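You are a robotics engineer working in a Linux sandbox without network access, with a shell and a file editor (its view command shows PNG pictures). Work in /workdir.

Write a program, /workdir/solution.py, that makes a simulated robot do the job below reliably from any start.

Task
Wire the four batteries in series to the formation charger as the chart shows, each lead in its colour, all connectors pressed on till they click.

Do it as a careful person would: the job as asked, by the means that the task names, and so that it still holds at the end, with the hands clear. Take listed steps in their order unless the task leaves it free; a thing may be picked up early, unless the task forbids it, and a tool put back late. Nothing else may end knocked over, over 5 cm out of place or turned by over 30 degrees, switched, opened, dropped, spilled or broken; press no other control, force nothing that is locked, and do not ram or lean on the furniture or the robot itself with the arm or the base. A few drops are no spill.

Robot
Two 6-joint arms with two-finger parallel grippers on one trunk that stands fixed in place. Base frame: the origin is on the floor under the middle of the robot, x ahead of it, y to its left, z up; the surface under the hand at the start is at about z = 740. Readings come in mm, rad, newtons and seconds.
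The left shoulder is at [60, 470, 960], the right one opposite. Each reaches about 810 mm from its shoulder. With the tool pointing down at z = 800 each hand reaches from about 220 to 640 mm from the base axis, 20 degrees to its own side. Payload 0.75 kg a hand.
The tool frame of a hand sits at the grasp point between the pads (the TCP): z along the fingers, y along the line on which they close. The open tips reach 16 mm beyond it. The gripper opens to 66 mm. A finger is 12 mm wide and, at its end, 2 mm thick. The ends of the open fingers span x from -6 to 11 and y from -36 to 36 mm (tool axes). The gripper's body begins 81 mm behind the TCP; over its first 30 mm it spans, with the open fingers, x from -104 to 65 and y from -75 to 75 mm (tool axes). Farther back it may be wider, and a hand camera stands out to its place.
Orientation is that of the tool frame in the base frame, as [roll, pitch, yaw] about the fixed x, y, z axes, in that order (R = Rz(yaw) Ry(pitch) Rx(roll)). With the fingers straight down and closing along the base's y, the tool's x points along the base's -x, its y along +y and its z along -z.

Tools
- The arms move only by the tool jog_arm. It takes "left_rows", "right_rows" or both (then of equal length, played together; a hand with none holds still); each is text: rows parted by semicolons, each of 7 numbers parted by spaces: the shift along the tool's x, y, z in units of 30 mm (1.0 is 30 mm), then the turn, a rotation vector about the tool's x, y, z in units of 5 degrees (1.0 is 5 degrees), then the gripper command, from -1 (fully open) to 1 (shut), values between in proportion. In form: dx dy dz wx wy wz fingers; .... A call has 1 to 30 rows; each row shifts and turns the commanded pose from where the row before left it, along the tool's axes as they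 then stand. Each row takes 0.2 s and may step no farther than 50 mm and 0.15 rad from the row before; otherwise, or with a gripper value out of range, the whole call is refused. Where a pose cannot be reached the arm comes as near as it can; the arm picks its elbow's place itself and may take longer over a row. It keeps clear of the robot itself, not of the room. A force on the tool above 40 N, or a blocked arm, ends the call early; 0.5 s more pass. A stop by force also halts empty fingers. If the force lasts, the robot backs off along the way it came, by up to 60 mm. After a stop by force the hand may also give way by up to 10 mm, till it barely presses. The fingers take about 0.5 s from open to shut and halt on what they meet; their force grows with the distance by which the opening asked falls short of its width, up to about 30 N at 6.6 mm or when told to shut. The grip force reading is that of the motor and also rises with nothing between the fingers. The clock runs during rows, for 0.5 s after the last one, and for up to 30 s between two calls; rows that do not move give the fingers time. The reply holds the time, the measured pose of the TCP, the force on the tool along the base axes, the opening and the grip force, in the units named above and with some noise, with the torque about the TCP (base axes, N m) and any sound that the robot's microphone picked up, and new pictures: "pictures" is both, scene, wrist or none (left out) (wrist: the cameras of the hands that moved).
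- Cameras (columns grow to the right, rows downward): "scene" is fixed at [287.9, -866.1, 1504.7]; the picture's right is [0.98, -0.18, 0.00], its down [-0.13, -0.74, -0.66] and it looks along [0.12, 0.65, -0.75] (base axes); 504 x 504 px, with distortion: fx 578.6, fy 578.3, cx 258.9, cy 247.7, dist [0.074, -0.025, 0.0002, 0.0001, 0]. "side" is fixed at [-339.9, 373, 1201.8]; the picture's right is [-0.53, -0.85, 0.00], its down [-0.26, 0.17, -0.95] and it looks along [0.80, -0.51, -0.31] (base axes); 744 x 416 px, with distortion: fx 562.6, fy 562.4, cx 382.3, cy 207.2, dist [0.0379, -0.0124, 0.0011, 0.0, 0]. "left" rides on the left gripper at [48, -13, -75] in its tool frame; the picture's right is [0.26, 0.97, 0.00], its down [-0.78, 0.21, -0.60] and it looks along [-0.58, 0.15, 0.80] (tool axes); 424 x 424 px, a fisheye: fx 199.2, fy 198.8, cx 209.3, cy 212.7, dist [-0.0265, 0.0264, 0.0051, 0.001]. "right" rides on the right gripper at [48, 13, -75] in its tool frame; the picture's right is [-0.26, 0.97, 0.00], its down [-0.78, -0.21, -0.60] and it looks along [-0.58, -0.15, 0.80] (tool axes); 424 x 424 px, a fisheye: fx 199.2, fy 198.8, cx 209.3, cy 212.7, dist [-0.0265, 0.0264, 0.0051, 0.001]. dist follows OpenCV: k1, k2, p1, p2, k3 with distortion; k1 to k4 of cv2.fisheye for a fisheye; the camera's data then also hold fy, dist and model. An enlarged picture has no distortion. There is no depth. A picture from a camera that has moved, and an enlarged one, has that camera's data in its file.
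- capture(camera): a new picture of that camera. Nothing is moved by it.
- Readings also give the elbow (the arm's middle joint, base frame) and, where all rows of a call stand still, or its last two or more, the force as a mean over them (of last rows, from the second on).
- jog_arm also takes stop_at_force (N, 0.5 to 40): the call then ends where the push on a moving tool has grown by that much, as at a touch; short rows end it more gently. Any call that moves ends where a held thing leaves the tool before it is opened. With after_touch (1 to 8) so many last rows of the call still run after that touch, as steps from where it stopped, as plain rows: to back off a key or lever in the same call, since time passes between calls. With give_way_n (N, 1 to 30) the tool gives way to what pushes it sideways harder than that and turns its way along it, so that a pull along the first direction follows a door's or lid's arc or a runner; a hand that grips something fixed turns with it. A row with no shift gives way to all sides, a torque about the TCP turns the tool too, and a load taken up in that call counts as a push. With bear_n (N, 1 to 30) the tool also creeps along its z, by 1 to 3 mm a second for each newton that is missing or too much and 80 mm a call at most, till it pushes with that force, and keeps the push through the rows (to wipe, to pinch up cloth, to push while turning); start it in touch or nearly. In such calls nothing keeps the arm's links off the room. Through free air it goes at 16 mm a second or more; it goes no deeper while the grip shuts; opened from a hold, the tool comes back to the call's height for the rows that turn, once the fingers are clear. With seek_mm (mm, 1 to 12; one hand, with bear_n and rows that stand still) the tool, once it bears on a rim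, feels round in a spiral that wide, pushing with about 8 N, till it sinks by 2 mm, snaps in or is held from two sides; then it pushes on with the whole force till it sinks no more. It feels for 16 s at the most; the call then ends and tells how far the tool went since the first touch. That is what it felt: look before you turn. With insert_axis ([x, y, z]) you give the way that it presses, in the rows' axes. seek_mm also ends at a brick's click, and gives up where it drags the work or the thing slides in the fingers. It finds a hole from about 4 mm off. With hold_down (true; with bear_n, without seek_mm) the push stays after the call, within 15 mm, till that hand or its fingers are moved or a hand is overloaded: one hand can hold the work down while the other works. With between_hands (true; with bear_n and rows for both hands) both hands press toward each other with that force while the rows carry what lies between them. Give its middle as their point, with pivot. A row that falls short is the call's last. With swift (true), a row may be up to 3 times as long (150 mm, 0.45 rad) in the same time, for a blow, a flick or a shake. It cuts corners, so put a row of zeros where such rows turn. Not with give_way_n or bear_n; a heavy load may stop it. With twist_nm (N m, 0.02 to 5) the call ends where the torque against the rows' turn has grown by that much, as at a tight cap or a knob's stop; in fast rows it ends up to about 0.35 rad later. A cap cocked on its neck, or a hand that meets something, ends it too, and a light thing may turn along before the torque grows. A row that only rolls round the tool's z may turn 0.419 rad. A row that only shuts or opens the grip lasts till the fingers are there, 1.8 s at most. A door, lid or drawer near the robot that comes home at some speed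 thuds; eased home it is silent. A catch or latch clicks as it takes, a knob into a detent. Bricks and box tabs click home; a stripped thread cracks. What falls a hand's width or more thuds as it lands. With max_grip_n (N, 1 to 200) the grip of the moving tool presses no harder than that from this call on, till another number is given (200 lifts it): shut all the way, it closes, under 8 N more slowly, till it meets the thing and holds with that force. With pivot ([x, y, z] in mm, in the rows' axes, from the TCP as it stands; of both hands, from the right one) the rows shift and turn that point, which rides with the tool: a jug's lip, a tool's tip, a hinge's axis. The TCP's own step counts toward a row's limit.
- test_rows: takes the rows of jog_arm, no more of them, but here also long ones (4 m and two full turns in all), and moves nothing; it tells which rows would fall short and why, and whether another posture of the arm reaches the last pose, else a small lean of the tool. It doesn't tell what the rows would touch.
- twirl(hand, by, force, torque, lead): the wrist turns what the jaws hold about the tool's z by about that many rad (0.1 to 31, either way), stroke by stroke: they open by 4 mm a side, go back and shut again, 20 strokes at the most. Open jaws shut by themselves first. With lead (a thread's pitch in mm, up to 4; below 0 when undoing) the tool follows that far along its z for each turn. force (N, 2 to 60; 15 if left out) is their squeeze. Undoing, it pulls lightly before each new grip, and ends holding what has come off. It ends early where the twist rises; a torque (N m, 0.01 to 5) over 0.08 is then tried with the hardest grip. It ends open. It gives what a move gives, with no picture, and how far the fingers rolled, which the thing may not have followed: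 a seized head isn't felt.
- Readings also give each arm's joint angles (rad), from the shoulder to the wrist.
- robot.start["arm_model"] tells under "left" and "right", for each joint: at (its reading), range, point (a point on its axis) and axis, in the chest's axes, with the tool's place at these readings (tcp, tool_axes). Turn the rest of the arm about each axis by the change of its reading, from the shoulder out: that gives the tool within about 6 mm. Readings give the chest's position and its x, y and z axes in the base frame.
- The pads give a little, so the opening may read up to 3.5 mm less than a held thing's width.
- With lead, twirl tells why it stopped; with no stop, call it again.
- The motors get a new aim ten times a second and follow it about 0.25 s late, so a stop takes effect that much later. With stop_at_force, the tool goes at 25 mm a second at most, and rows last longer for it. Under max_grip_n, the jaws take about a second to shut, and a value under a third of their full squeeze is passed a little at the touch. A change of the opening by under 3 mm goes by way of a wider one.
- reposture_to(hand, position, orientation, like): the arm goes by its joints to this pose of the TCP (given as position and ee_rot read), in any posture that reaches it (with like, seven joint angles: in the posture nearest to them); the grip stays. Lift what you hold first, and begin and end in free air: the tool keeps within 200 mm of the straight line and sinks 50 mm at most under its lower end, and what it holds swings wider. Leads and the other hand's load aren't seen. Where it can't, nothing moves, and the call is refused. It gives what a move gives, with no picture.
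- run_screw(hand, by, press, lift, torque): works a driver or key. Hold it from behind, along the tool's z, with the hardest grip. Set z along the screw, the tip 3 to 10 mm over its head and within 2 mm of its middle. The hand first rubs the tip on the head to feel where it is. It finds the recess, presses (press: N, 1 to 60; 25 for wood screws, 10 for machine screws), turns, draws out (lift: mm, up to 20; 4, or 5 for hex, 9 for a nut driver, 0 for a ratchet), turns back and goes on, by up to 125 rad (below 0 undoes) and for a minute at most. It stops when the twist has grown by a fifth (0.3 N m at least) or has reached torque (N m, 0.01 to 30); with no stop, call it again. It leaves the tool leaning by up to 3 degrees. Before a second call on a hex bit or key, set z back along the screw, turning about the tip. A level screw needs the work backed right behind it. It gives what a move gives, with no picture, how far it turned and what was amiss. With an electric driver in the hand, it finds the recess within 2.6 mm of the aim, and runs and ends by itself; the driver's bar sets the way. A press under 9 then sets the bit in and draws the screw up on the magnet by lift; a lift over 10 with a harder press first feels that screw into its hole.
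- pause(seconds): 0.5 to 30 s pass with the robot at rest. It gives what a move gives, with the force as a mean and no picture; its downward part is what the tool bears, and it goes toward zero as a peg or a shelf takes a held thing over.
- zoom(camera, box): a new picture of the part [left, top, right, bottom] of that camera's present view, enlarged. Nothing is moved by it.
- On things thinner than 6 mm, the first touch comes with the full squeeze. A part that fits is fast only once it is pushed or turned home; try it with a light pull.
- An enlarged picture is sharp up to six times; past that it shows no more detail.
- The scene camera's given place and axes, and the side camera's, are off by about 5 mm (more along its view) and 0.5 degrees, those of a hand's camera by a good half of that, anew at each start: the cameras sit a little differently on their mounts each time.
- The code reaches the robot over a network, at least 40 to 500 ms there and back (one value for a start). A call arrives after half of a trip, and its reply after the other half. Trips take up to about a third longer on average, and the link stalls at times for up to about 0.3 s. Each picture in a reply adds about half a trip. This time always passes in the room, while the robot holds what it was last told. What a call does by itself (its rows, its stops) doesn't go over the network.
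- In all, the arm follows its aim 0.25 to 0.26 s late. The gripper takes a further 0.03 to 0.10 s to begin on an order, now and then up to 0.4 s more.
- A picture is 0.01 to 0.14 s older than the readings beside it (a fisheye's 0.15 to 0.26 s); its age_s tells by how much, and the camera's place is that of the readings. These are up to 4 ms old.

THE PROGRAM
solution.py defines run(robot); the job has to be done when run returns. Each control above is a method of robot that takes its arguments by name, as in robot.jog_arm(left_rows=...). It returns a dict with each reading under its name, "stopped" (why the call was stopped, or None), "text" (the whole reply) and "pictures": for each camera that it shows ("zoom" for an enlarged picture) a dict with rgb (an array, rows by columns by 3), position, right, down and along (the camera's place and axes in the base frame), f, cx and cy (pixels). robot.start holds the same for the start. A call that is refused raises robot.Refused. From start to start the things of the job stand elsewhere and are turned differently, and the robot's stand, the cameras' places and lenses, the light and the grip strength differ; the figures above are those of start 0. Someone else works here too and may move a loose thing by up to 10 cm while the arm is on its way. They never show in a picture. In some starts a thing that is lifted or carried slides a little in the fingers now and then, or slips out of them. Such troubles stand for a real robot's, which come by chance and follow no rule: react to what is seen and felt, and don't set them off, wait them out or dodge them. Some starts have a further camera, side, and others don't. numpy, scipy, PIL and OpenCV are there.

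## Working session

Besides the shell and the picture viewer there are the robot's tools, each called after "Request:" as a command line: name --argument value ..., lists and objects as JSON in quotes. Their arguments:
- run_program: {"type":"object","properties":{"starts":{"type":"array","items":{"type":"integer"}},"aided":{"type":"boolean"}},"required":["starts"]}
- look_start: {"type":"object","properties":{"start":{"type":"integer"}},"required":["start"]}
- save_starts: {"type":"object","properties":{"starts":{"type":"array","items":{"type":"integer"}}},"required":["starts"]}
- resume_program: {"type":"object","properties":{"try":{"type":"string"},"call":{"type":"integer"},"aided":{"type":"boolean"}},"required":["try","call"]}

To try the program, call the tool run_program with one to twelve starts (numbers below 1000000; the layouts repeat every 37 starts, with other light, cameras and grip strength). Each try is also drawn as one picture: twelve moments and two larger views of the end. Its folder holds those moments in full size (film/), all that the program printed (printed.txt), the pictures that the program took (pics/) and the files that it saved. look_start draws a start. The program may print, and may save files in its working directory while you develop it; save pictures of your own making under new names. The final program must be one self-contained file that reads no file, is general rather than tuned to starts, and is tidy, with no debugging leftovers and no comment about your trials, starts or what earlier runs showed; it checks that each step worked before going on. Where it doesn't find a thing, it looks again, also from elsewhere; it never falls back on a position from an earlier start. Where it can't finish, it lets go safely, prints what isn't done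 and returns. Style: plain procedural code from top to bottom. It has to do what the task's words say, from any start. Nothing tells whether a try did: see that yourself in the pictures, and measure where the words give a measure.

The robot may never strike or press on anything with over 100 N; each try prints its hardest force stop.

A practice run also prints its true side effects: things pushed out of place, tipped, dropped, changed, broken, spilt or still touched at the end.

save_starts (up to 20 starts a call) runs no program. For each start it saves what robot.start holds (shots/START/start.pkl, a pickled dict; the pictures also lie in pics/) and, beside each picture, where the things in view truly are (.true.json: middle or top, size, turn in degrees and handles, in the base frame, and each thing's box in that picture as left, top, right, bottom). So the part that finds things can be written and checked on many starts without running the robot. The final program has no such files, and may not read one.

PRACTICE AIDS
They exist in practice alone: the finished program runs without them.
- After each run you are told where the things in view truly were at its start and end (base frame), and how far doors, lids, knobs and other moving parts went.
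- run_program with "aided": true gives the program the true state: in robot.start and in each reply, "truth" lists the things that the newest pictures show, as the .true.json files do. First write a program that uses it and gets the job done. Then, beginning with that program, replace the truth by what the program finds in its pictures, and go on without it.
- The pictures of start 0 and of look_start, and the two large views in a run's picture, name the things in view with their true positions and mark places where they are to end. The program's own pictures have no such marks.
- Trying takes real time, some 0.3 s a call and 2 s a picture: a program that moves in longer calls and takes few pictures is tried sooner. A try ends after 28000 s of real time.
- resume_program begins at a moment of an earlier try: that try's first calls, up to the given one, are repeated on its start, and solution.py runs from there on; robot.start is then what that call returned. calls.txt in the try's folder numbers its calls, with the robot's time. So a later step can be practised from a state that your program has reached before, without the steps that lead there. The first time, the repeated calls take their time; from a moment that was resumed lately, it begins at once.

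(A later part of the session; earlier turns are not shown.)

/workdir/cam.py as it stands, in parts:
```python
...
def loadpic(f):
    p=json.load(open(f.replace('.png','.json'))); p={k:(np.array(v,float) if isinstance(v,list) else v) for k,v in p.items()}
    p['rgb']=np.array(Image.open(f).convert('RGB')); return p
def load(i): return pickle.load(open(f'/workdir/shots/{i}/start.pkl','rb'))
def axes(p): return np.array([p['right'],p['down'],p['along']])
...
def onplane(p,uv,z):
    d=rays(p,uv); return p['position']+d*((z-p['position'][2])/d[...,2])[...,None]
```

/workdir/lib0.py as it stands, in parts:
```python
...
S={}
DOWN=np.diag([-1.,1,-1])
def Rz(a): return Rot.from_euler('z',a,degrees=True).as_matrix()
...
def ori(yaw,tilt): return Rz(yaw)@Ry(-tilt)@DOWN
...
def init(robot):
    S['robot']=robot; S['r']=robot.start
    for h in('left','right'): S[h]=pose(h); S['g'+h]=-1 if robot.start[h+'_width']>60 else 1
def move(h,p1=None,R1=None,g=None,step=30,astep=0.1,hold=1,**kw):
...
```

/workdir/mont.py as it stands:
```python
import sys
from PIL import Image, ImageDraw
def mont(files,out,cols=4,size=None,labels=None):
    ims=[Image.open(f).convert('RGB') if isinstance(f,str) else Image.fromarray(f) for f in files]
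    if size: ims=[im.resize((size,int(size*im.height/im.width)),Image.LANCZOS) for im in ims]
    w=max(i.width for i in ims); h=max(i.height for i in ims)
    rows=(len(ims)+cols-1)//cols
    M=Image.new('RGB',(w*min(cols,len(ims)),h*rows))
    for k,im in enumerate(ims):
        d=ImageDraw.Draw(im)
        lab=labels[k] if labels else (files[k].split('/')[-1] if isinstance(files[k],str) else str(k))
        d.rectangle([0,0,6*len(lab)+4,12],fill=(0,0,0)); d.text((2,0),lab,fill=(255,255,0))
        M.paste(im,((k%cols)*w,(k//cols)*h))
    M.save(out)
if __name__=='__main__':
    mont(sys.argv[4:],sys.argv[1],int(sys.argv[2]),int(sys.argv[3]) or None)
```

View /workdir/view/a.png

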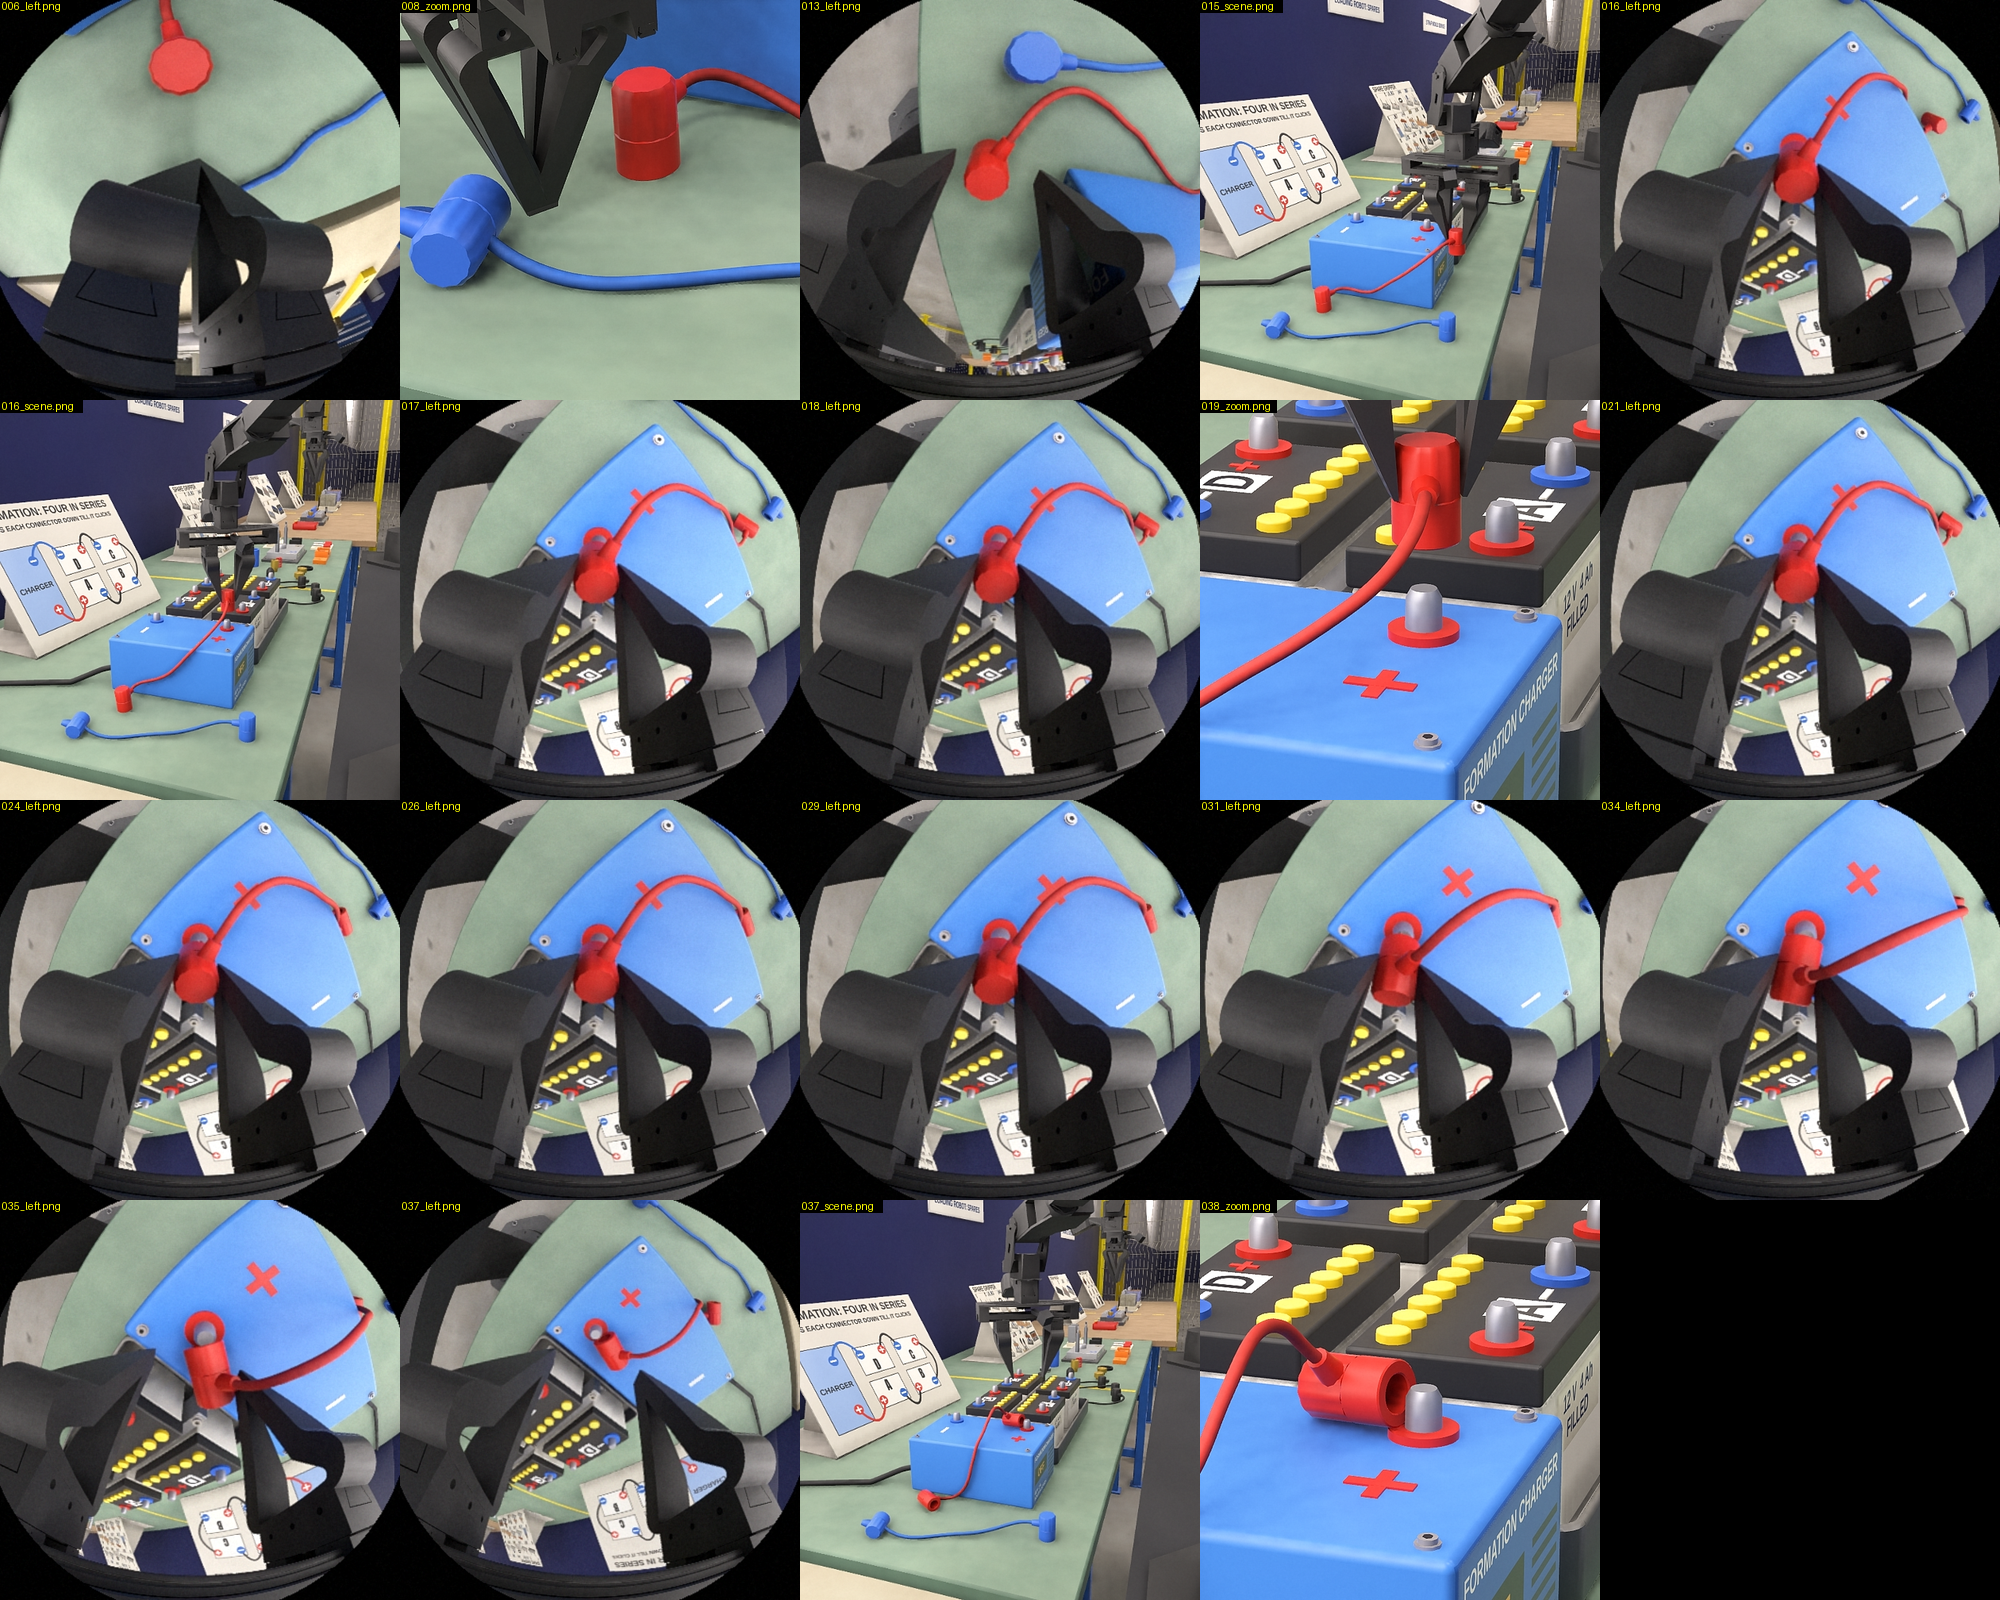

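```bash
cd /workdir; cat > kin.py <<'E'
import numpy as np
from scipy.spatial.transform import Rotation as Rot
SIDE={'left':-1,'right':1}
SH={'left':np.array([60.,470,960]),'right':np.array([60.,-470,960])}
LO=np.array([-3.054,-1.815,0.035,-3.054,-1.832,-3.054]); HI=np.array([3.054,1.221,3.106,3.054,2.199,3.054])
def rz(a): c,s=np.cos(a),np.sin(a); return np.array([[c,-s,0],[s,c,0],[0,0,1]])
def ry(a): c,s=np.cos(a),np.sin(a); return np.array([[c,0,s],[0,1,0],[-s,0,c]])
def fk(h,q):
    s=SIDE[h]; A=rz(s*q[0])@ry(q[1]); B=A@ry(q[2]); R=B@rz(s*q[3])@ry(q[4])@rz(s*q[5])
    return SH[h]+A@[60,0,300]+B[:,2]*300+R[:,2]*199.7,R
def ik(h,p,R):
    s=SIDE[h]; w=p-R[:,2]*199.7-SH[h]; az=np.arctan2(w[1],w[0]); r=np.hypot(w[0],w[1]); d=np.hypot(r,w[2]); u=np.hypot(60,300)
    c=(d*d-u*u-300**2)/(2*u*300)
    if abs(c)>1: return None
    e=np.arccos(c); a=np.arctan2(r,w[2])-np.arctan2(300*np.sin(e),u+300*np.cos(e)); o=np.arctan2(60,300)
    q1=a-o; q2=e+o; M=(rz(az)@ry(q1+q2)).T@R
    return np.array([s*az,q1,q2,s*np.arctan2(M[1,2],M[0,2]),np.arccos(M[2,2]),s*np.arctan2(M[2,1],-M[2,0])])
def joints(r,h): return np.delete(np.array(r[h+'_joint angles']),2)
E
cat > m4.py <<'E'
from cam import *
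from kin import *
for i in range(3):
  s=load(i)
  for h in SIDE:
    q=joints(s,h); p,R=fk(h,q); Rr=Rot.from_euler('xyz',s[h+'_ee_rot']).as_matrix()
    print(p-s[h+'_position'],np.degrees(Rot.from_matrix(R.T@Rr).as_rotvec()),ik(h,np.array(s[h+'_position']),Rr)-q)
    c=s['pictures'][h]; print('   ',Rr.T@(c['position']-s[h+'_position']),(axes(c)@Rr).ravel()*100,c['f'],c['cx'],c['cy'],c['dist'],c['rgb'].shape)
print([ (round(load(i)['pictures']['left']['f']),load(i)['pictures']['left']['rgb'].shape[0],load(i)['pictures']['left']['model'][0]) for i in range(40)])
p=loadpic('runs/004_start33/pics/009_scene.png')
for z in(860,880,900,912): print(z,onplane(p,np.array([[850,22],[1079,320]])*2976/2576-[744,0],z).ravel())
print(onplane(p,np.array([[757,0],[1008,352],[853,430],[645,149],[785,80],[645,288],[796,430],[731,240],[711,74]])*2976/2576-[744,0],740))
p=load(12)['pictures']['scene']
for z in(860,880,900,912): print(z,onplane(p,np.array([[0,333],[390,500]]),z).ravel())
E
python3 m4.py
cat > exp.py <<'E'
def run(robot):
    init(robot); r=robot.start
    T=[t for t in r['truth'] if 'connector' in t['name']]
    f={33:(525,-150),18:(425,-100),1:(475,0),9:(425,-200),27:(525,0),17:(475,-200)}
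    key={525.5:33,157.8:18,735.8:1,136.2:9,161.7:27,74.0:17}[round(float(r['pictures']['scene']['position'][0]),1)]
    c=np.array([*f[key],830.]); rng=np.random.default_rng(key); log=[]
    for h,o in (('right','left'),('left','right')):
        move(o,[330,-420*SIDE[o],1050],DOWN)
        q=ik(h,*S[h]); n=0
        while n<14:
            p=c+[rng.uniform(-120,80),-SIDE[h]*rng.uniform(-60,300),rng.uniform(90,230)]
            az=np.degrees(np.arctan2(*(p-SH[h])[1::-1]))
            R=ori(az+rng.uniform(-50,50),rng.uniform(0,45)*rng.choice([1,1,-0.7]))@Rz(rng.choice([0,0,0,rng.uniform(-170,170)]))
            q1=ik(h,p,R)
            if q1 is None or (q1<LO+.1).any() or (q1>HI-.1).any() or q1[2]<0.5 or q1[4]<0.35 or abs(q1[3])>1.5: continue
            cam=p+R@[48,13*SIDE[h],-75]; d=R.T@(c-cam); d/=np.linalg.norm(d)
            if d@[-.58,-.15*SIDE[h],.8]<0.72 or d[0]<-0.62: continue
            if (p-200*R[:,2])[0]<230: continue
            m=int(np.ceil(np.abs(q1-q).max()/0.5))
            path=[fk(h,q+(q1-q)*k/m) for k in range(1,m+1)]
            if min(a[2] for a,b in path)<910: continue
            for k,(a,b) in enumerate(path): r=move(h,a,b,step=45,astep=0.14,hold=2 if k==m-1 else 0,pictures='wrist' if k==m-1 else 'none')
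            q=q1; n+=1; log.append((h,S[h],r))
    pickle.dump((key,c,log),open('cal.pkl','wb'))
E
cat lib0.py kin.py exp.py > solution.py
```

```text
[ 0.23 -0.27  0.14] [-0.09 -0.12  0.02] [ 0. -0.  0. -0. -0.  0.]
    [ 47.98 -12.4  -75.03] [ 25.66  96.65   0.24 -77.57  20.74 -59.6  -57.65  15.11  80.29] 199.2 209.3 212.7 [-0.03  0.03  0.01  0.  ] (424, 424, 3)
[-0.04  0.44  0.31] [ 0.02 -0.11  0.03] [-0. -0.  0. -0. -0.  0.]
    [ 47.88  12.61 -75.03] [-25.66  96.65   0.16 -77.54 -20.49 -59.73 -57.69 -15.45  80.19] 199.2 209.3 212.7 [-0.03  0.03  0.01  0.  ] (424, 424, 3)
[ 0.59 -0.18 -0.19] [ 0.01  0.02 -0.02] [ 0. -0.  0.  0. -0.  0.]
    [ 48.16 -12.3  -74.65] [ 25.58  96.67   0.08 -77.59  20.57 -59.64 -57.68  15.19  80.26] 199.2 209.3 212.7 [-0.03  0.03  0.01  0.  ] (424, 424, 3)
[ 0.04  0.38 -0.08] [ 0.07  0.   -0.04] [-0. -0.  0. -0.  0. -0.]
    [ 48.33  12.63 -74.93] [-25.62  96.67   0.01 -77.56 -20.55 -59.67 -57.68 -15.3   80.24] 199.2 209.3 212.7 [-0.03  0.03  0.01  0.  ] (424, 424, 3)
[-0.44 -0.56 -0.22] [ 0.05 -0.04 -0.16] [-0. -0.  0. -0. -0.  0.]
    [ 48.63 -13.35 -75.45] [ 25.58  96.68   0.04 -77.56  20.54 -59.68 -57.7   15.24  80.24] 199.2 209.3 212.7 [-0.03  0.03  0.01  0.  ] (424, 424, 3)
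[0.42 0.13 0.5 ] [0.01 0.04 0.12] [ 0. -0.  0.  0. -0.  0.]
    [ 48.54  13.3  -75.38] [-25.52  96.68   0.04 -77.53 -20.44 -59.75 -57.76 -15.28  80.18] 199.2 209.3 212.7 [-0.03  0.03  0.01  0.  ] (424, 424, 3)
[(199, 424, 'f'), (199, 424, 'f'), (199, 424, 'f'), (199, 424, 'f'), (199, 424, 'f'), (199, 424, 'f'), (199, 424, 'f'), (199, 424, 'f'), (199, 424, 'f'), (199, 424, 'f'), (199, 424, 'f'), (199, 424, 'f'), (199, 424, 'f'), (199, 424, 'f'), (199, 424, 'f'), (199, 424, 'f'), (199, 424, 'f'), (199, 424, 'f'), (199, 424, 'f'), (199, 424, 'f'), (199, 424, 'f'), (199, 424, 'f'), (199, 424, 'f'), (199, 424, 'f'), (199, 424, 'f'), (199, 424, 'f'), (199, 424, 'f'), (199, 424, 'f'), (199, 424, 'f'), (199, 424, 'f'), (199, 424, 'f'), (199, 424, 'f'), (199, 424, 'f'), (199, 424, 'f'), (199, 424, 'f'), (199, 424, 'f'), (199, 424, 'f'), (199, 424, 'f'), (199, 424, 'f'), (199, 424, 'f')]
860 [ 212.33 -493.02  860.    201.34  367.73  860.  ]
880 [ 217.02 -485.42  880.    206.2   362.45  880.  ]
900 [ 221.71 -477.82  900.    211.05  357.17  900.  ]
912 [ 224.52 -473.26  912.    213.96  354.    912.  ]
[[ 344.71 -724.21  740.  ]
 [ 357.77  361.05  740.  ]
 [ 768.03  290.    740.  ]
 [ 793.31 -567.85  740.  ]
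 [ 407.32 -511.33  740.  ]
 [ 983.87 -279.88  740.  ]
 [ 877.9   210.33  740.  ]
 [ 749.56 -255.06  740.  ]
 [ 550.91 -632.45  740.  ]]
860 [ 134.89  274.94  860.    157.75 -514.01  860.  ]
880 [ 135.67  267.04  880.    158.19 -509.88  880.  ]
900 [ 136.46  259.15  900.    158.63 -505.75  900.  ]
912 [ 136.94  254.41  912.    158.89 -503.27  912.  ]
```

Request:
run_program --starts '[33,18,1,9]' --aided true

```text
start 33: the program ran to its end; ended at 106 s after 75 calls; force stops 0; side effects: none; picture: runs/007_start33/film.png
truly, at the start (base frame, mm): red lead middle [454.0, 194.0, 751.0]; red connector middle [376.0, 165.0, 756.0], turned -122.0 degrees; red connector middle [578.0, 212.0, 756.0], turned -154.0 degrees; black lead middle [517.0, -443.0, 758.0]; black connector middle [514.0, -349.0, 756.0], turned 8.0 degrees; black connector middle [441.0, -518.0, 756.0], turned -31.0 degrees; black lead middle [475.0, -456.0, 753.0]; black connector middle [384.0, -480.0, 756.0], turned 147.0 degrees; black connector middle [589.0, -433.0, 756.0], turned -93.0 degrees; black lead middle [471.0, -463.0, 749.0]; black connector middle [374.0, -533.0, 756.0], turned 40.0 degrees; black connector middle [579.0, -489.0, 756.0], turned 151.0 degrees; blue lead middle [481.0, 242.0, 757.0]; blue connector middle [383.0, 221.0, 756.0], turned -109.0 degrees; blue connector middle [589.0, 265.0, 756.0], turned 102.0 degrees; knurled thumb nut middle [450.0, -640.0, 750.0], turned -90.0 degrees
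truly, at the end (base frame, mm): red lead middle [454.0, 194.0, 751.0]; red connector middle [376.0, 165.0, 756.0], turned -122.0 degrees; red connector middle [578.0, 212.0, 756.0], turned -154.0 degrees; black lead middle [517.0, -443.0, 758.0]; black connector middle [514.0, -349.0, 756.0], turned 8.0 degrees; black connector middle [441.0, -518.0, 756.0], turned -31.0 degrees; black lead middle [475.0, -456.0, 753.0]; black connector middle [384.0, -480.0, 756.0], turned 147.0 degrees; black connector middle [589.0, -433.0, 756.0], turned -93.0 degrees; black lead middle [471.0, -463.0, 749.0]; black connector middle [374.0, -533.0, 756.0], turned 40.0 degrees; black connector middle [579.0, -489.0, 756.0], turned 151.0 degrees; blue lead middle [481.0, 242.0, 757.0]; blue connector middle [383.0, 221.0, 756.0], turned -109.0 degrees; blue connector middle [589.0, 265.0, 756.0], turned 102.0 degrees; wiring chart middle [790.0, -53.0, 873.0], turned -80.0 degrees

start 18: the program ran to its end; ended at 105 s after 64 calls; force stops 0; side effects: none; picture: runs/007_start18/film.png
truly, at the start (base frame, mm): red lead middle [382.0, 241.0, 749.0]; red connector middle [274.0, 216.0, 756.0], turned 62.0 degrees; red connector middle [478.0, 261.0, 756.0], turned -96.0 degrees; black lead middle [346.0, -329.0, 750.0]; black connector middle [274.0, -374.0, 756.0], turned 135.0 degrees; black connector middle [479.0, -329.0, 756.0], turned 170.0 degrees; black lead middle [399.0, -416.0, 755.0]; black connector middle [283.0, -428.0, 756.0], turned -71.0 degrees; black connector middle [488.0, -385.0, 756.0], turned -6.0 degrees; black lead middle [420.0, -480.0, 751.0]; black connector middle [328.0, -494.0, 756.0], turned -161.0 degrees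; black connector middle [502.0, -487.0, 756.0], turned 13.0 degrees; blue lead middle [406.0, 312.0, 753.0]; blue connector middle [284.0, 273.0, 756.0], turned 9.0 degrees; blue connector middle [489.0, 315.0, 756.0], turned -34.0 degrees
truly, at the end (base frame, mm): red lead middle [382.0, 241.0, 749.0]; red connector middle [274.0, 216.0, 756.0], turned 62.0 degrees; red connector middle [478.0, 261.0, 756.0], turned -96.0 degrees; black lead middle [346.0, -329.0, 750.0]; black connector middle [274.0, -374.0, 756.0], turned 135.0 degrees; black connector middle [479.0, -329.0, 756.0], turned 170.0 degrees; black lead middle [399.0, -416.0, 755.0]; black connector middle [283.0, -428.0, 756.0], turned -71.0 degrees; black connector middle [488.0, -385.0, 756.0], turned -6.0 degrees; black lead middle [420.0, -480.0, 751.0]; black connector middle [328.0, -494.0, 756.0], turned -161.0 degrees; black connector middle [502.0, -487.0, 756.0], turned 13.0 degrees; blue lead middle [406.0, 312.0, 753.0]; blue connector middle [284.0, 273.0, 756.0], turned 9.0 degrees; blue connector middle [489.0, 315.0, 756.0], turned -34.0 degrees; knurled thumb nut middle [350.0, -590.0, 750.0], turned -90.0 degrees

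start 1: the program ran to its end; ended at 141 s after 77 calls; force stops 0; side effects: none; picture: runs/007_start1/film.png
truly, at the start (base frame, mm): red lead middle [583.0, 346.0, 765.0]; red connector middle [598.0, 467.0, 756.0], turned -142.0 degrees; red connector middle [635.0, 279.0, 756.0], turned -128.0 degrees; black lead middle [302.0, -28.0, 749.0]; black connector middle [350.0, 34.0, 756.0], turned 145.0 degrees; black connector middle [321.0, -62.0, 756.0], turned -77.0 degrees; black lead middle [442.0, -330.0, 759.0]; black connector middle [332.0, -327.0, 756.0], turned -95.0 degrees; black connector middle [540.0, -279.0, 756.0], turned -61.0 degrees; black lead middle [410.0, -365.0, 755.0]; black connector middle [322.0, -385.0, 756.0], turned -179.0 degrees; black connector middle [529.0, -341.0, 756.0], turned 146.0 degrees; blue lead middle [482.0, 418.0, 749.0]; blue connector middle [387.0, 361.0, 756.0], turned 83.0 degrees; blue connector middle [569.0, 371.0, 757.0], turned 84.0 degrees
truly, at the end (base frame, mm): red lead middle [583.0, 346.0, 765.0]; red connector middle [598.0, 467.0, 756.0], turned -142.0 degrees; red connector middle [635.0, 279.0, 756.0], turned -128.0 degrees; black lead middle [302.0, -28.0, 749.0]; black connector middle [350.0, 34.0, 756.0], turned 145.0 degrees; black connector middle [321.0, -62.0, 756.0], turned -77.0 degrees; black lead middle [442.0, -330.0, 759.0]; black connector middle [332.0, -327.0, 756.0], turned -95.0 degrees; black connector middle [540.0, -279.0, 756.0], turned -61.0 degrees; black lead middle [410.0, -365.0, 755.0]; black connector middle [322.0, -385.0, 756.0], turned -179.0 degrees; black connector middle [529.0, -341.0, 756.0], turned 146.0 degrees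; blue lead middle [482.0, 418.0, 749.0]; blue connector middle [387.0, 361.0, 756.0], turned 83.0 degrees; blue connector middle [569.0, 371.0, 757.0], turned 84.0 degrees; wiring chart middle [781.0, 52.0, 873.0], turned -87.0 degrees

start 9: the program ran to its end; ended at 120 s after 84 calls; force stops 0; side effects: none; picture: runs/007_start9/film.png
truly, at the start (base frame, mm): red lead middle [662.0, 220.0, 750.0]; red connector middle [607.0, 210.0, 756.0], turned -81.0 degrees; red connector middle [660.0, 235.0, 756.0], turned 99.0 degrees; black lead middle [347.0, -430.0, 753.0]; black connector middle [274.0, -474.0, 756.0], turned 148.0 degrees; black connector middle [479.0, -429.0, 756.0], turned 154.0 degrees; black lead middle [360.0, -460.0, 750.0]; black connector middle [368.0, -487.0, 756.0], turned 153.0 degrees; black connector middle [376.0, -551.0, 756.0], turned 83.0 degrees; black lead middle [512.0, -504.0, 753.0]; black connector middle [520.0, -603.0, 756.0], turned -150.0 degrees; black connector middle [506.0, -392.0, 756.0], turned 0.0 degrees; blue lead middle [376.0, 206.0, 749.0]; blue connector middle [284.0, 171.0, 756.0], turned 77.0 degrees; blue connector middle [488.0, 216.0, 756.0], turned -128.0 degrees
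truly, at the end (base frame, mm): red lead middle [662.0, 220.0, 750.0]; red connector middle [607.0, 210.0, 756.0], turned -81.0 degrees; red connector middle [660.0, 235.0, 756.0], turned 99.0 degrees; black lead middle [347.0, -430.0, 753.0]; black connector middle [274.0, -474.0, 756.0], turned 148.0 degrees; black connector middle [479.0, -429.0, 756.0], turned 154.0 degrees; black lead middle [360.0, -460.0, 750.0]; black connector middle [368.0, -487.0, 756.0], turned 153.0 degrees; black connector middle [376.0, -551.0, 756.0], turned 83.0 degrees; black lead middle [512.0, -504.0, 753.0]; black connector middle [520.0, -603.0, 756.0], turned -150.0 degrees; black connector middle [506.0, -392.0, 756.0], turned 0.0 degrees; blue lead middle [376.0, 206.0, 749.0]; blue connector middle [284.0, 171.0, 756.0], turned 77.0 degrees; blue connector middle [488.0, 216.0, 756.0], turned -128.0 degrees; knurled thumb nut middle [350.0, -690.0, 750.0], turned -90.0 degrees
```

```bash
cd /workdir; ls runs/*/*.pkl; d=$(ls -d runs/* | tail -1); python3 mont.py view/a.png 7 280 $(ls $d/pics/*.png | grep -v 000_)
```

```text
runs/007_start1/cal.pkl
runs/007_start18/cal.pkl
runs/007_start33/cal.pkl
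runs/007_start9/cal.pkl
```

View /workdir/view/a.png

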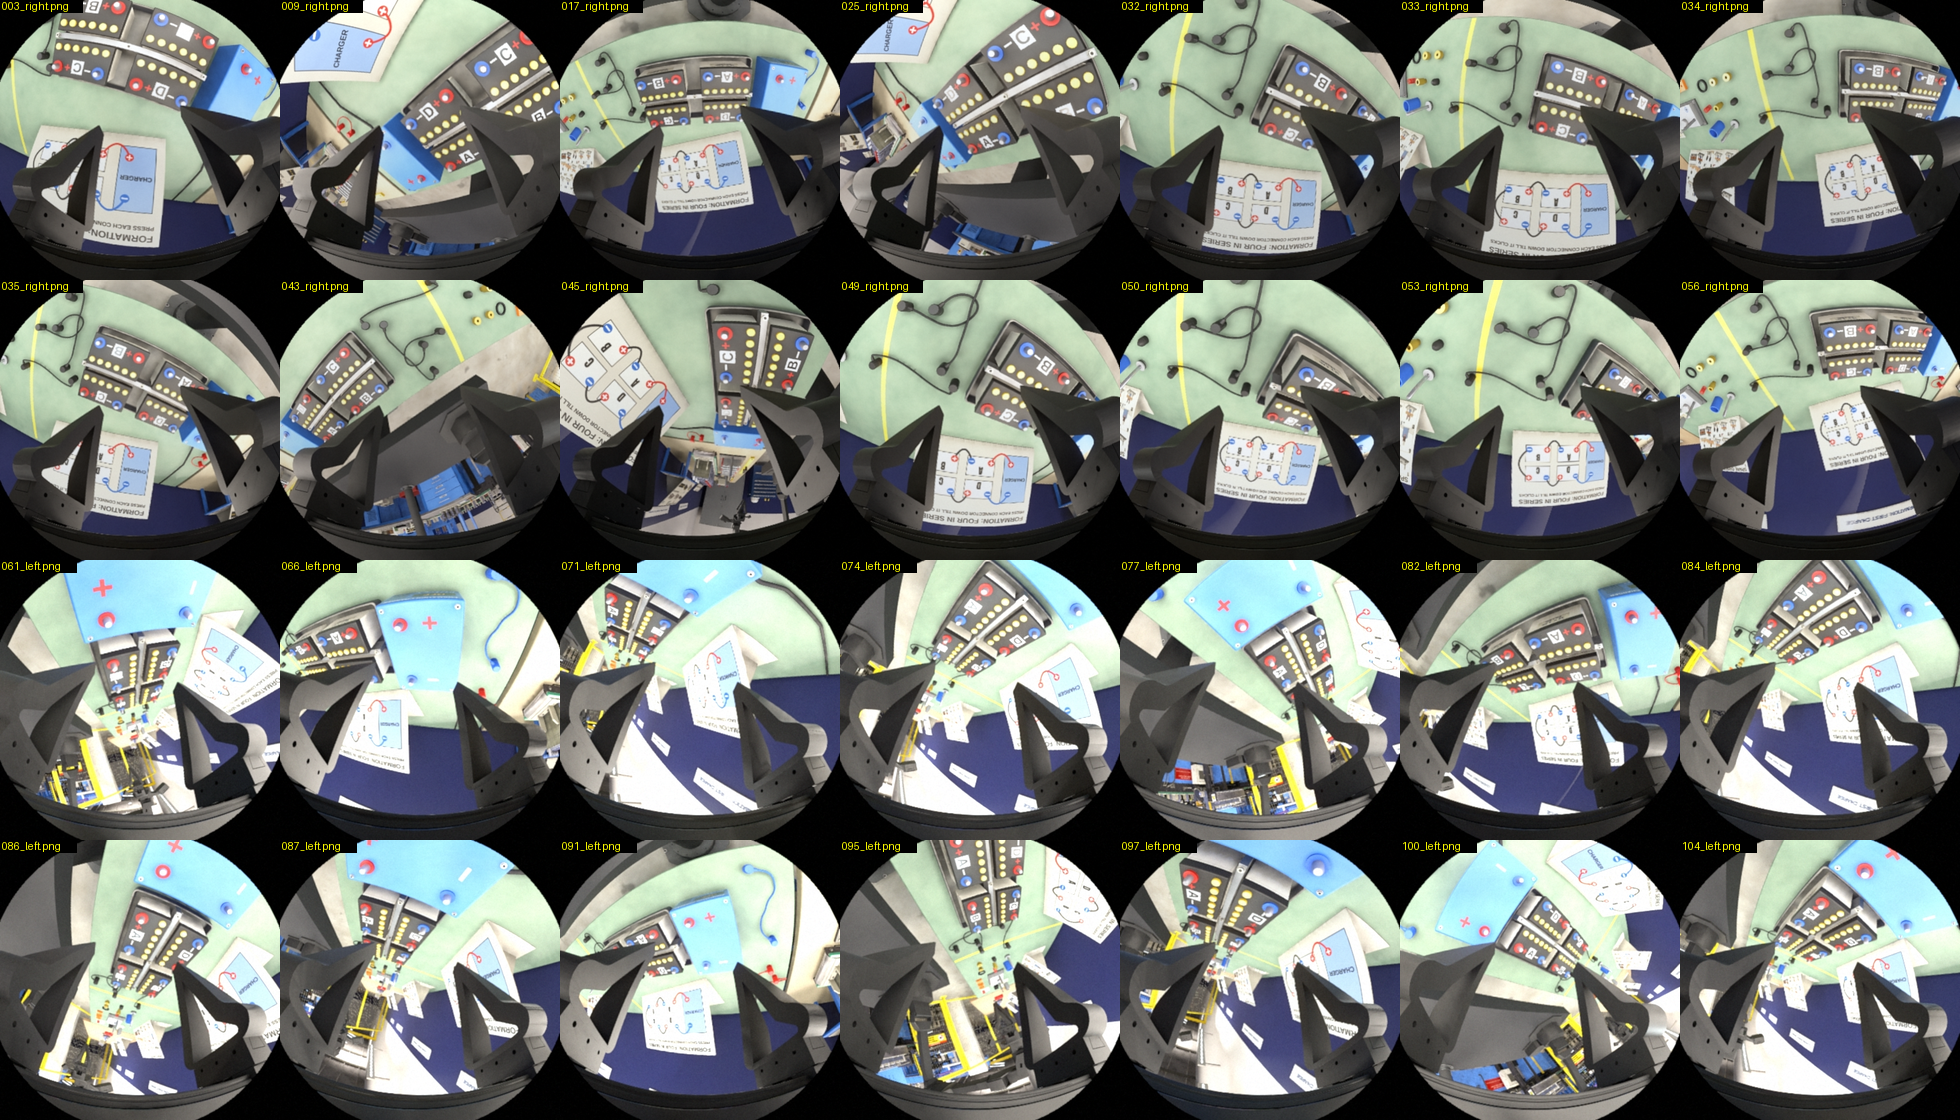

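```bash
cd /workdir; cat > m5.py <<'E'
from cam import *
from mont import mont
ims=[];lab=[]
for i in range(40):
    s=load(i)
    for h in('left','right'): ims.append(s['pictures'][h]['rgb'][:300]); lab.append(f'{i}{h[0]}')
mont(ims,'view/a.png',10,200,lab)
E
python3 m5.py
```

```text
(no output)
```

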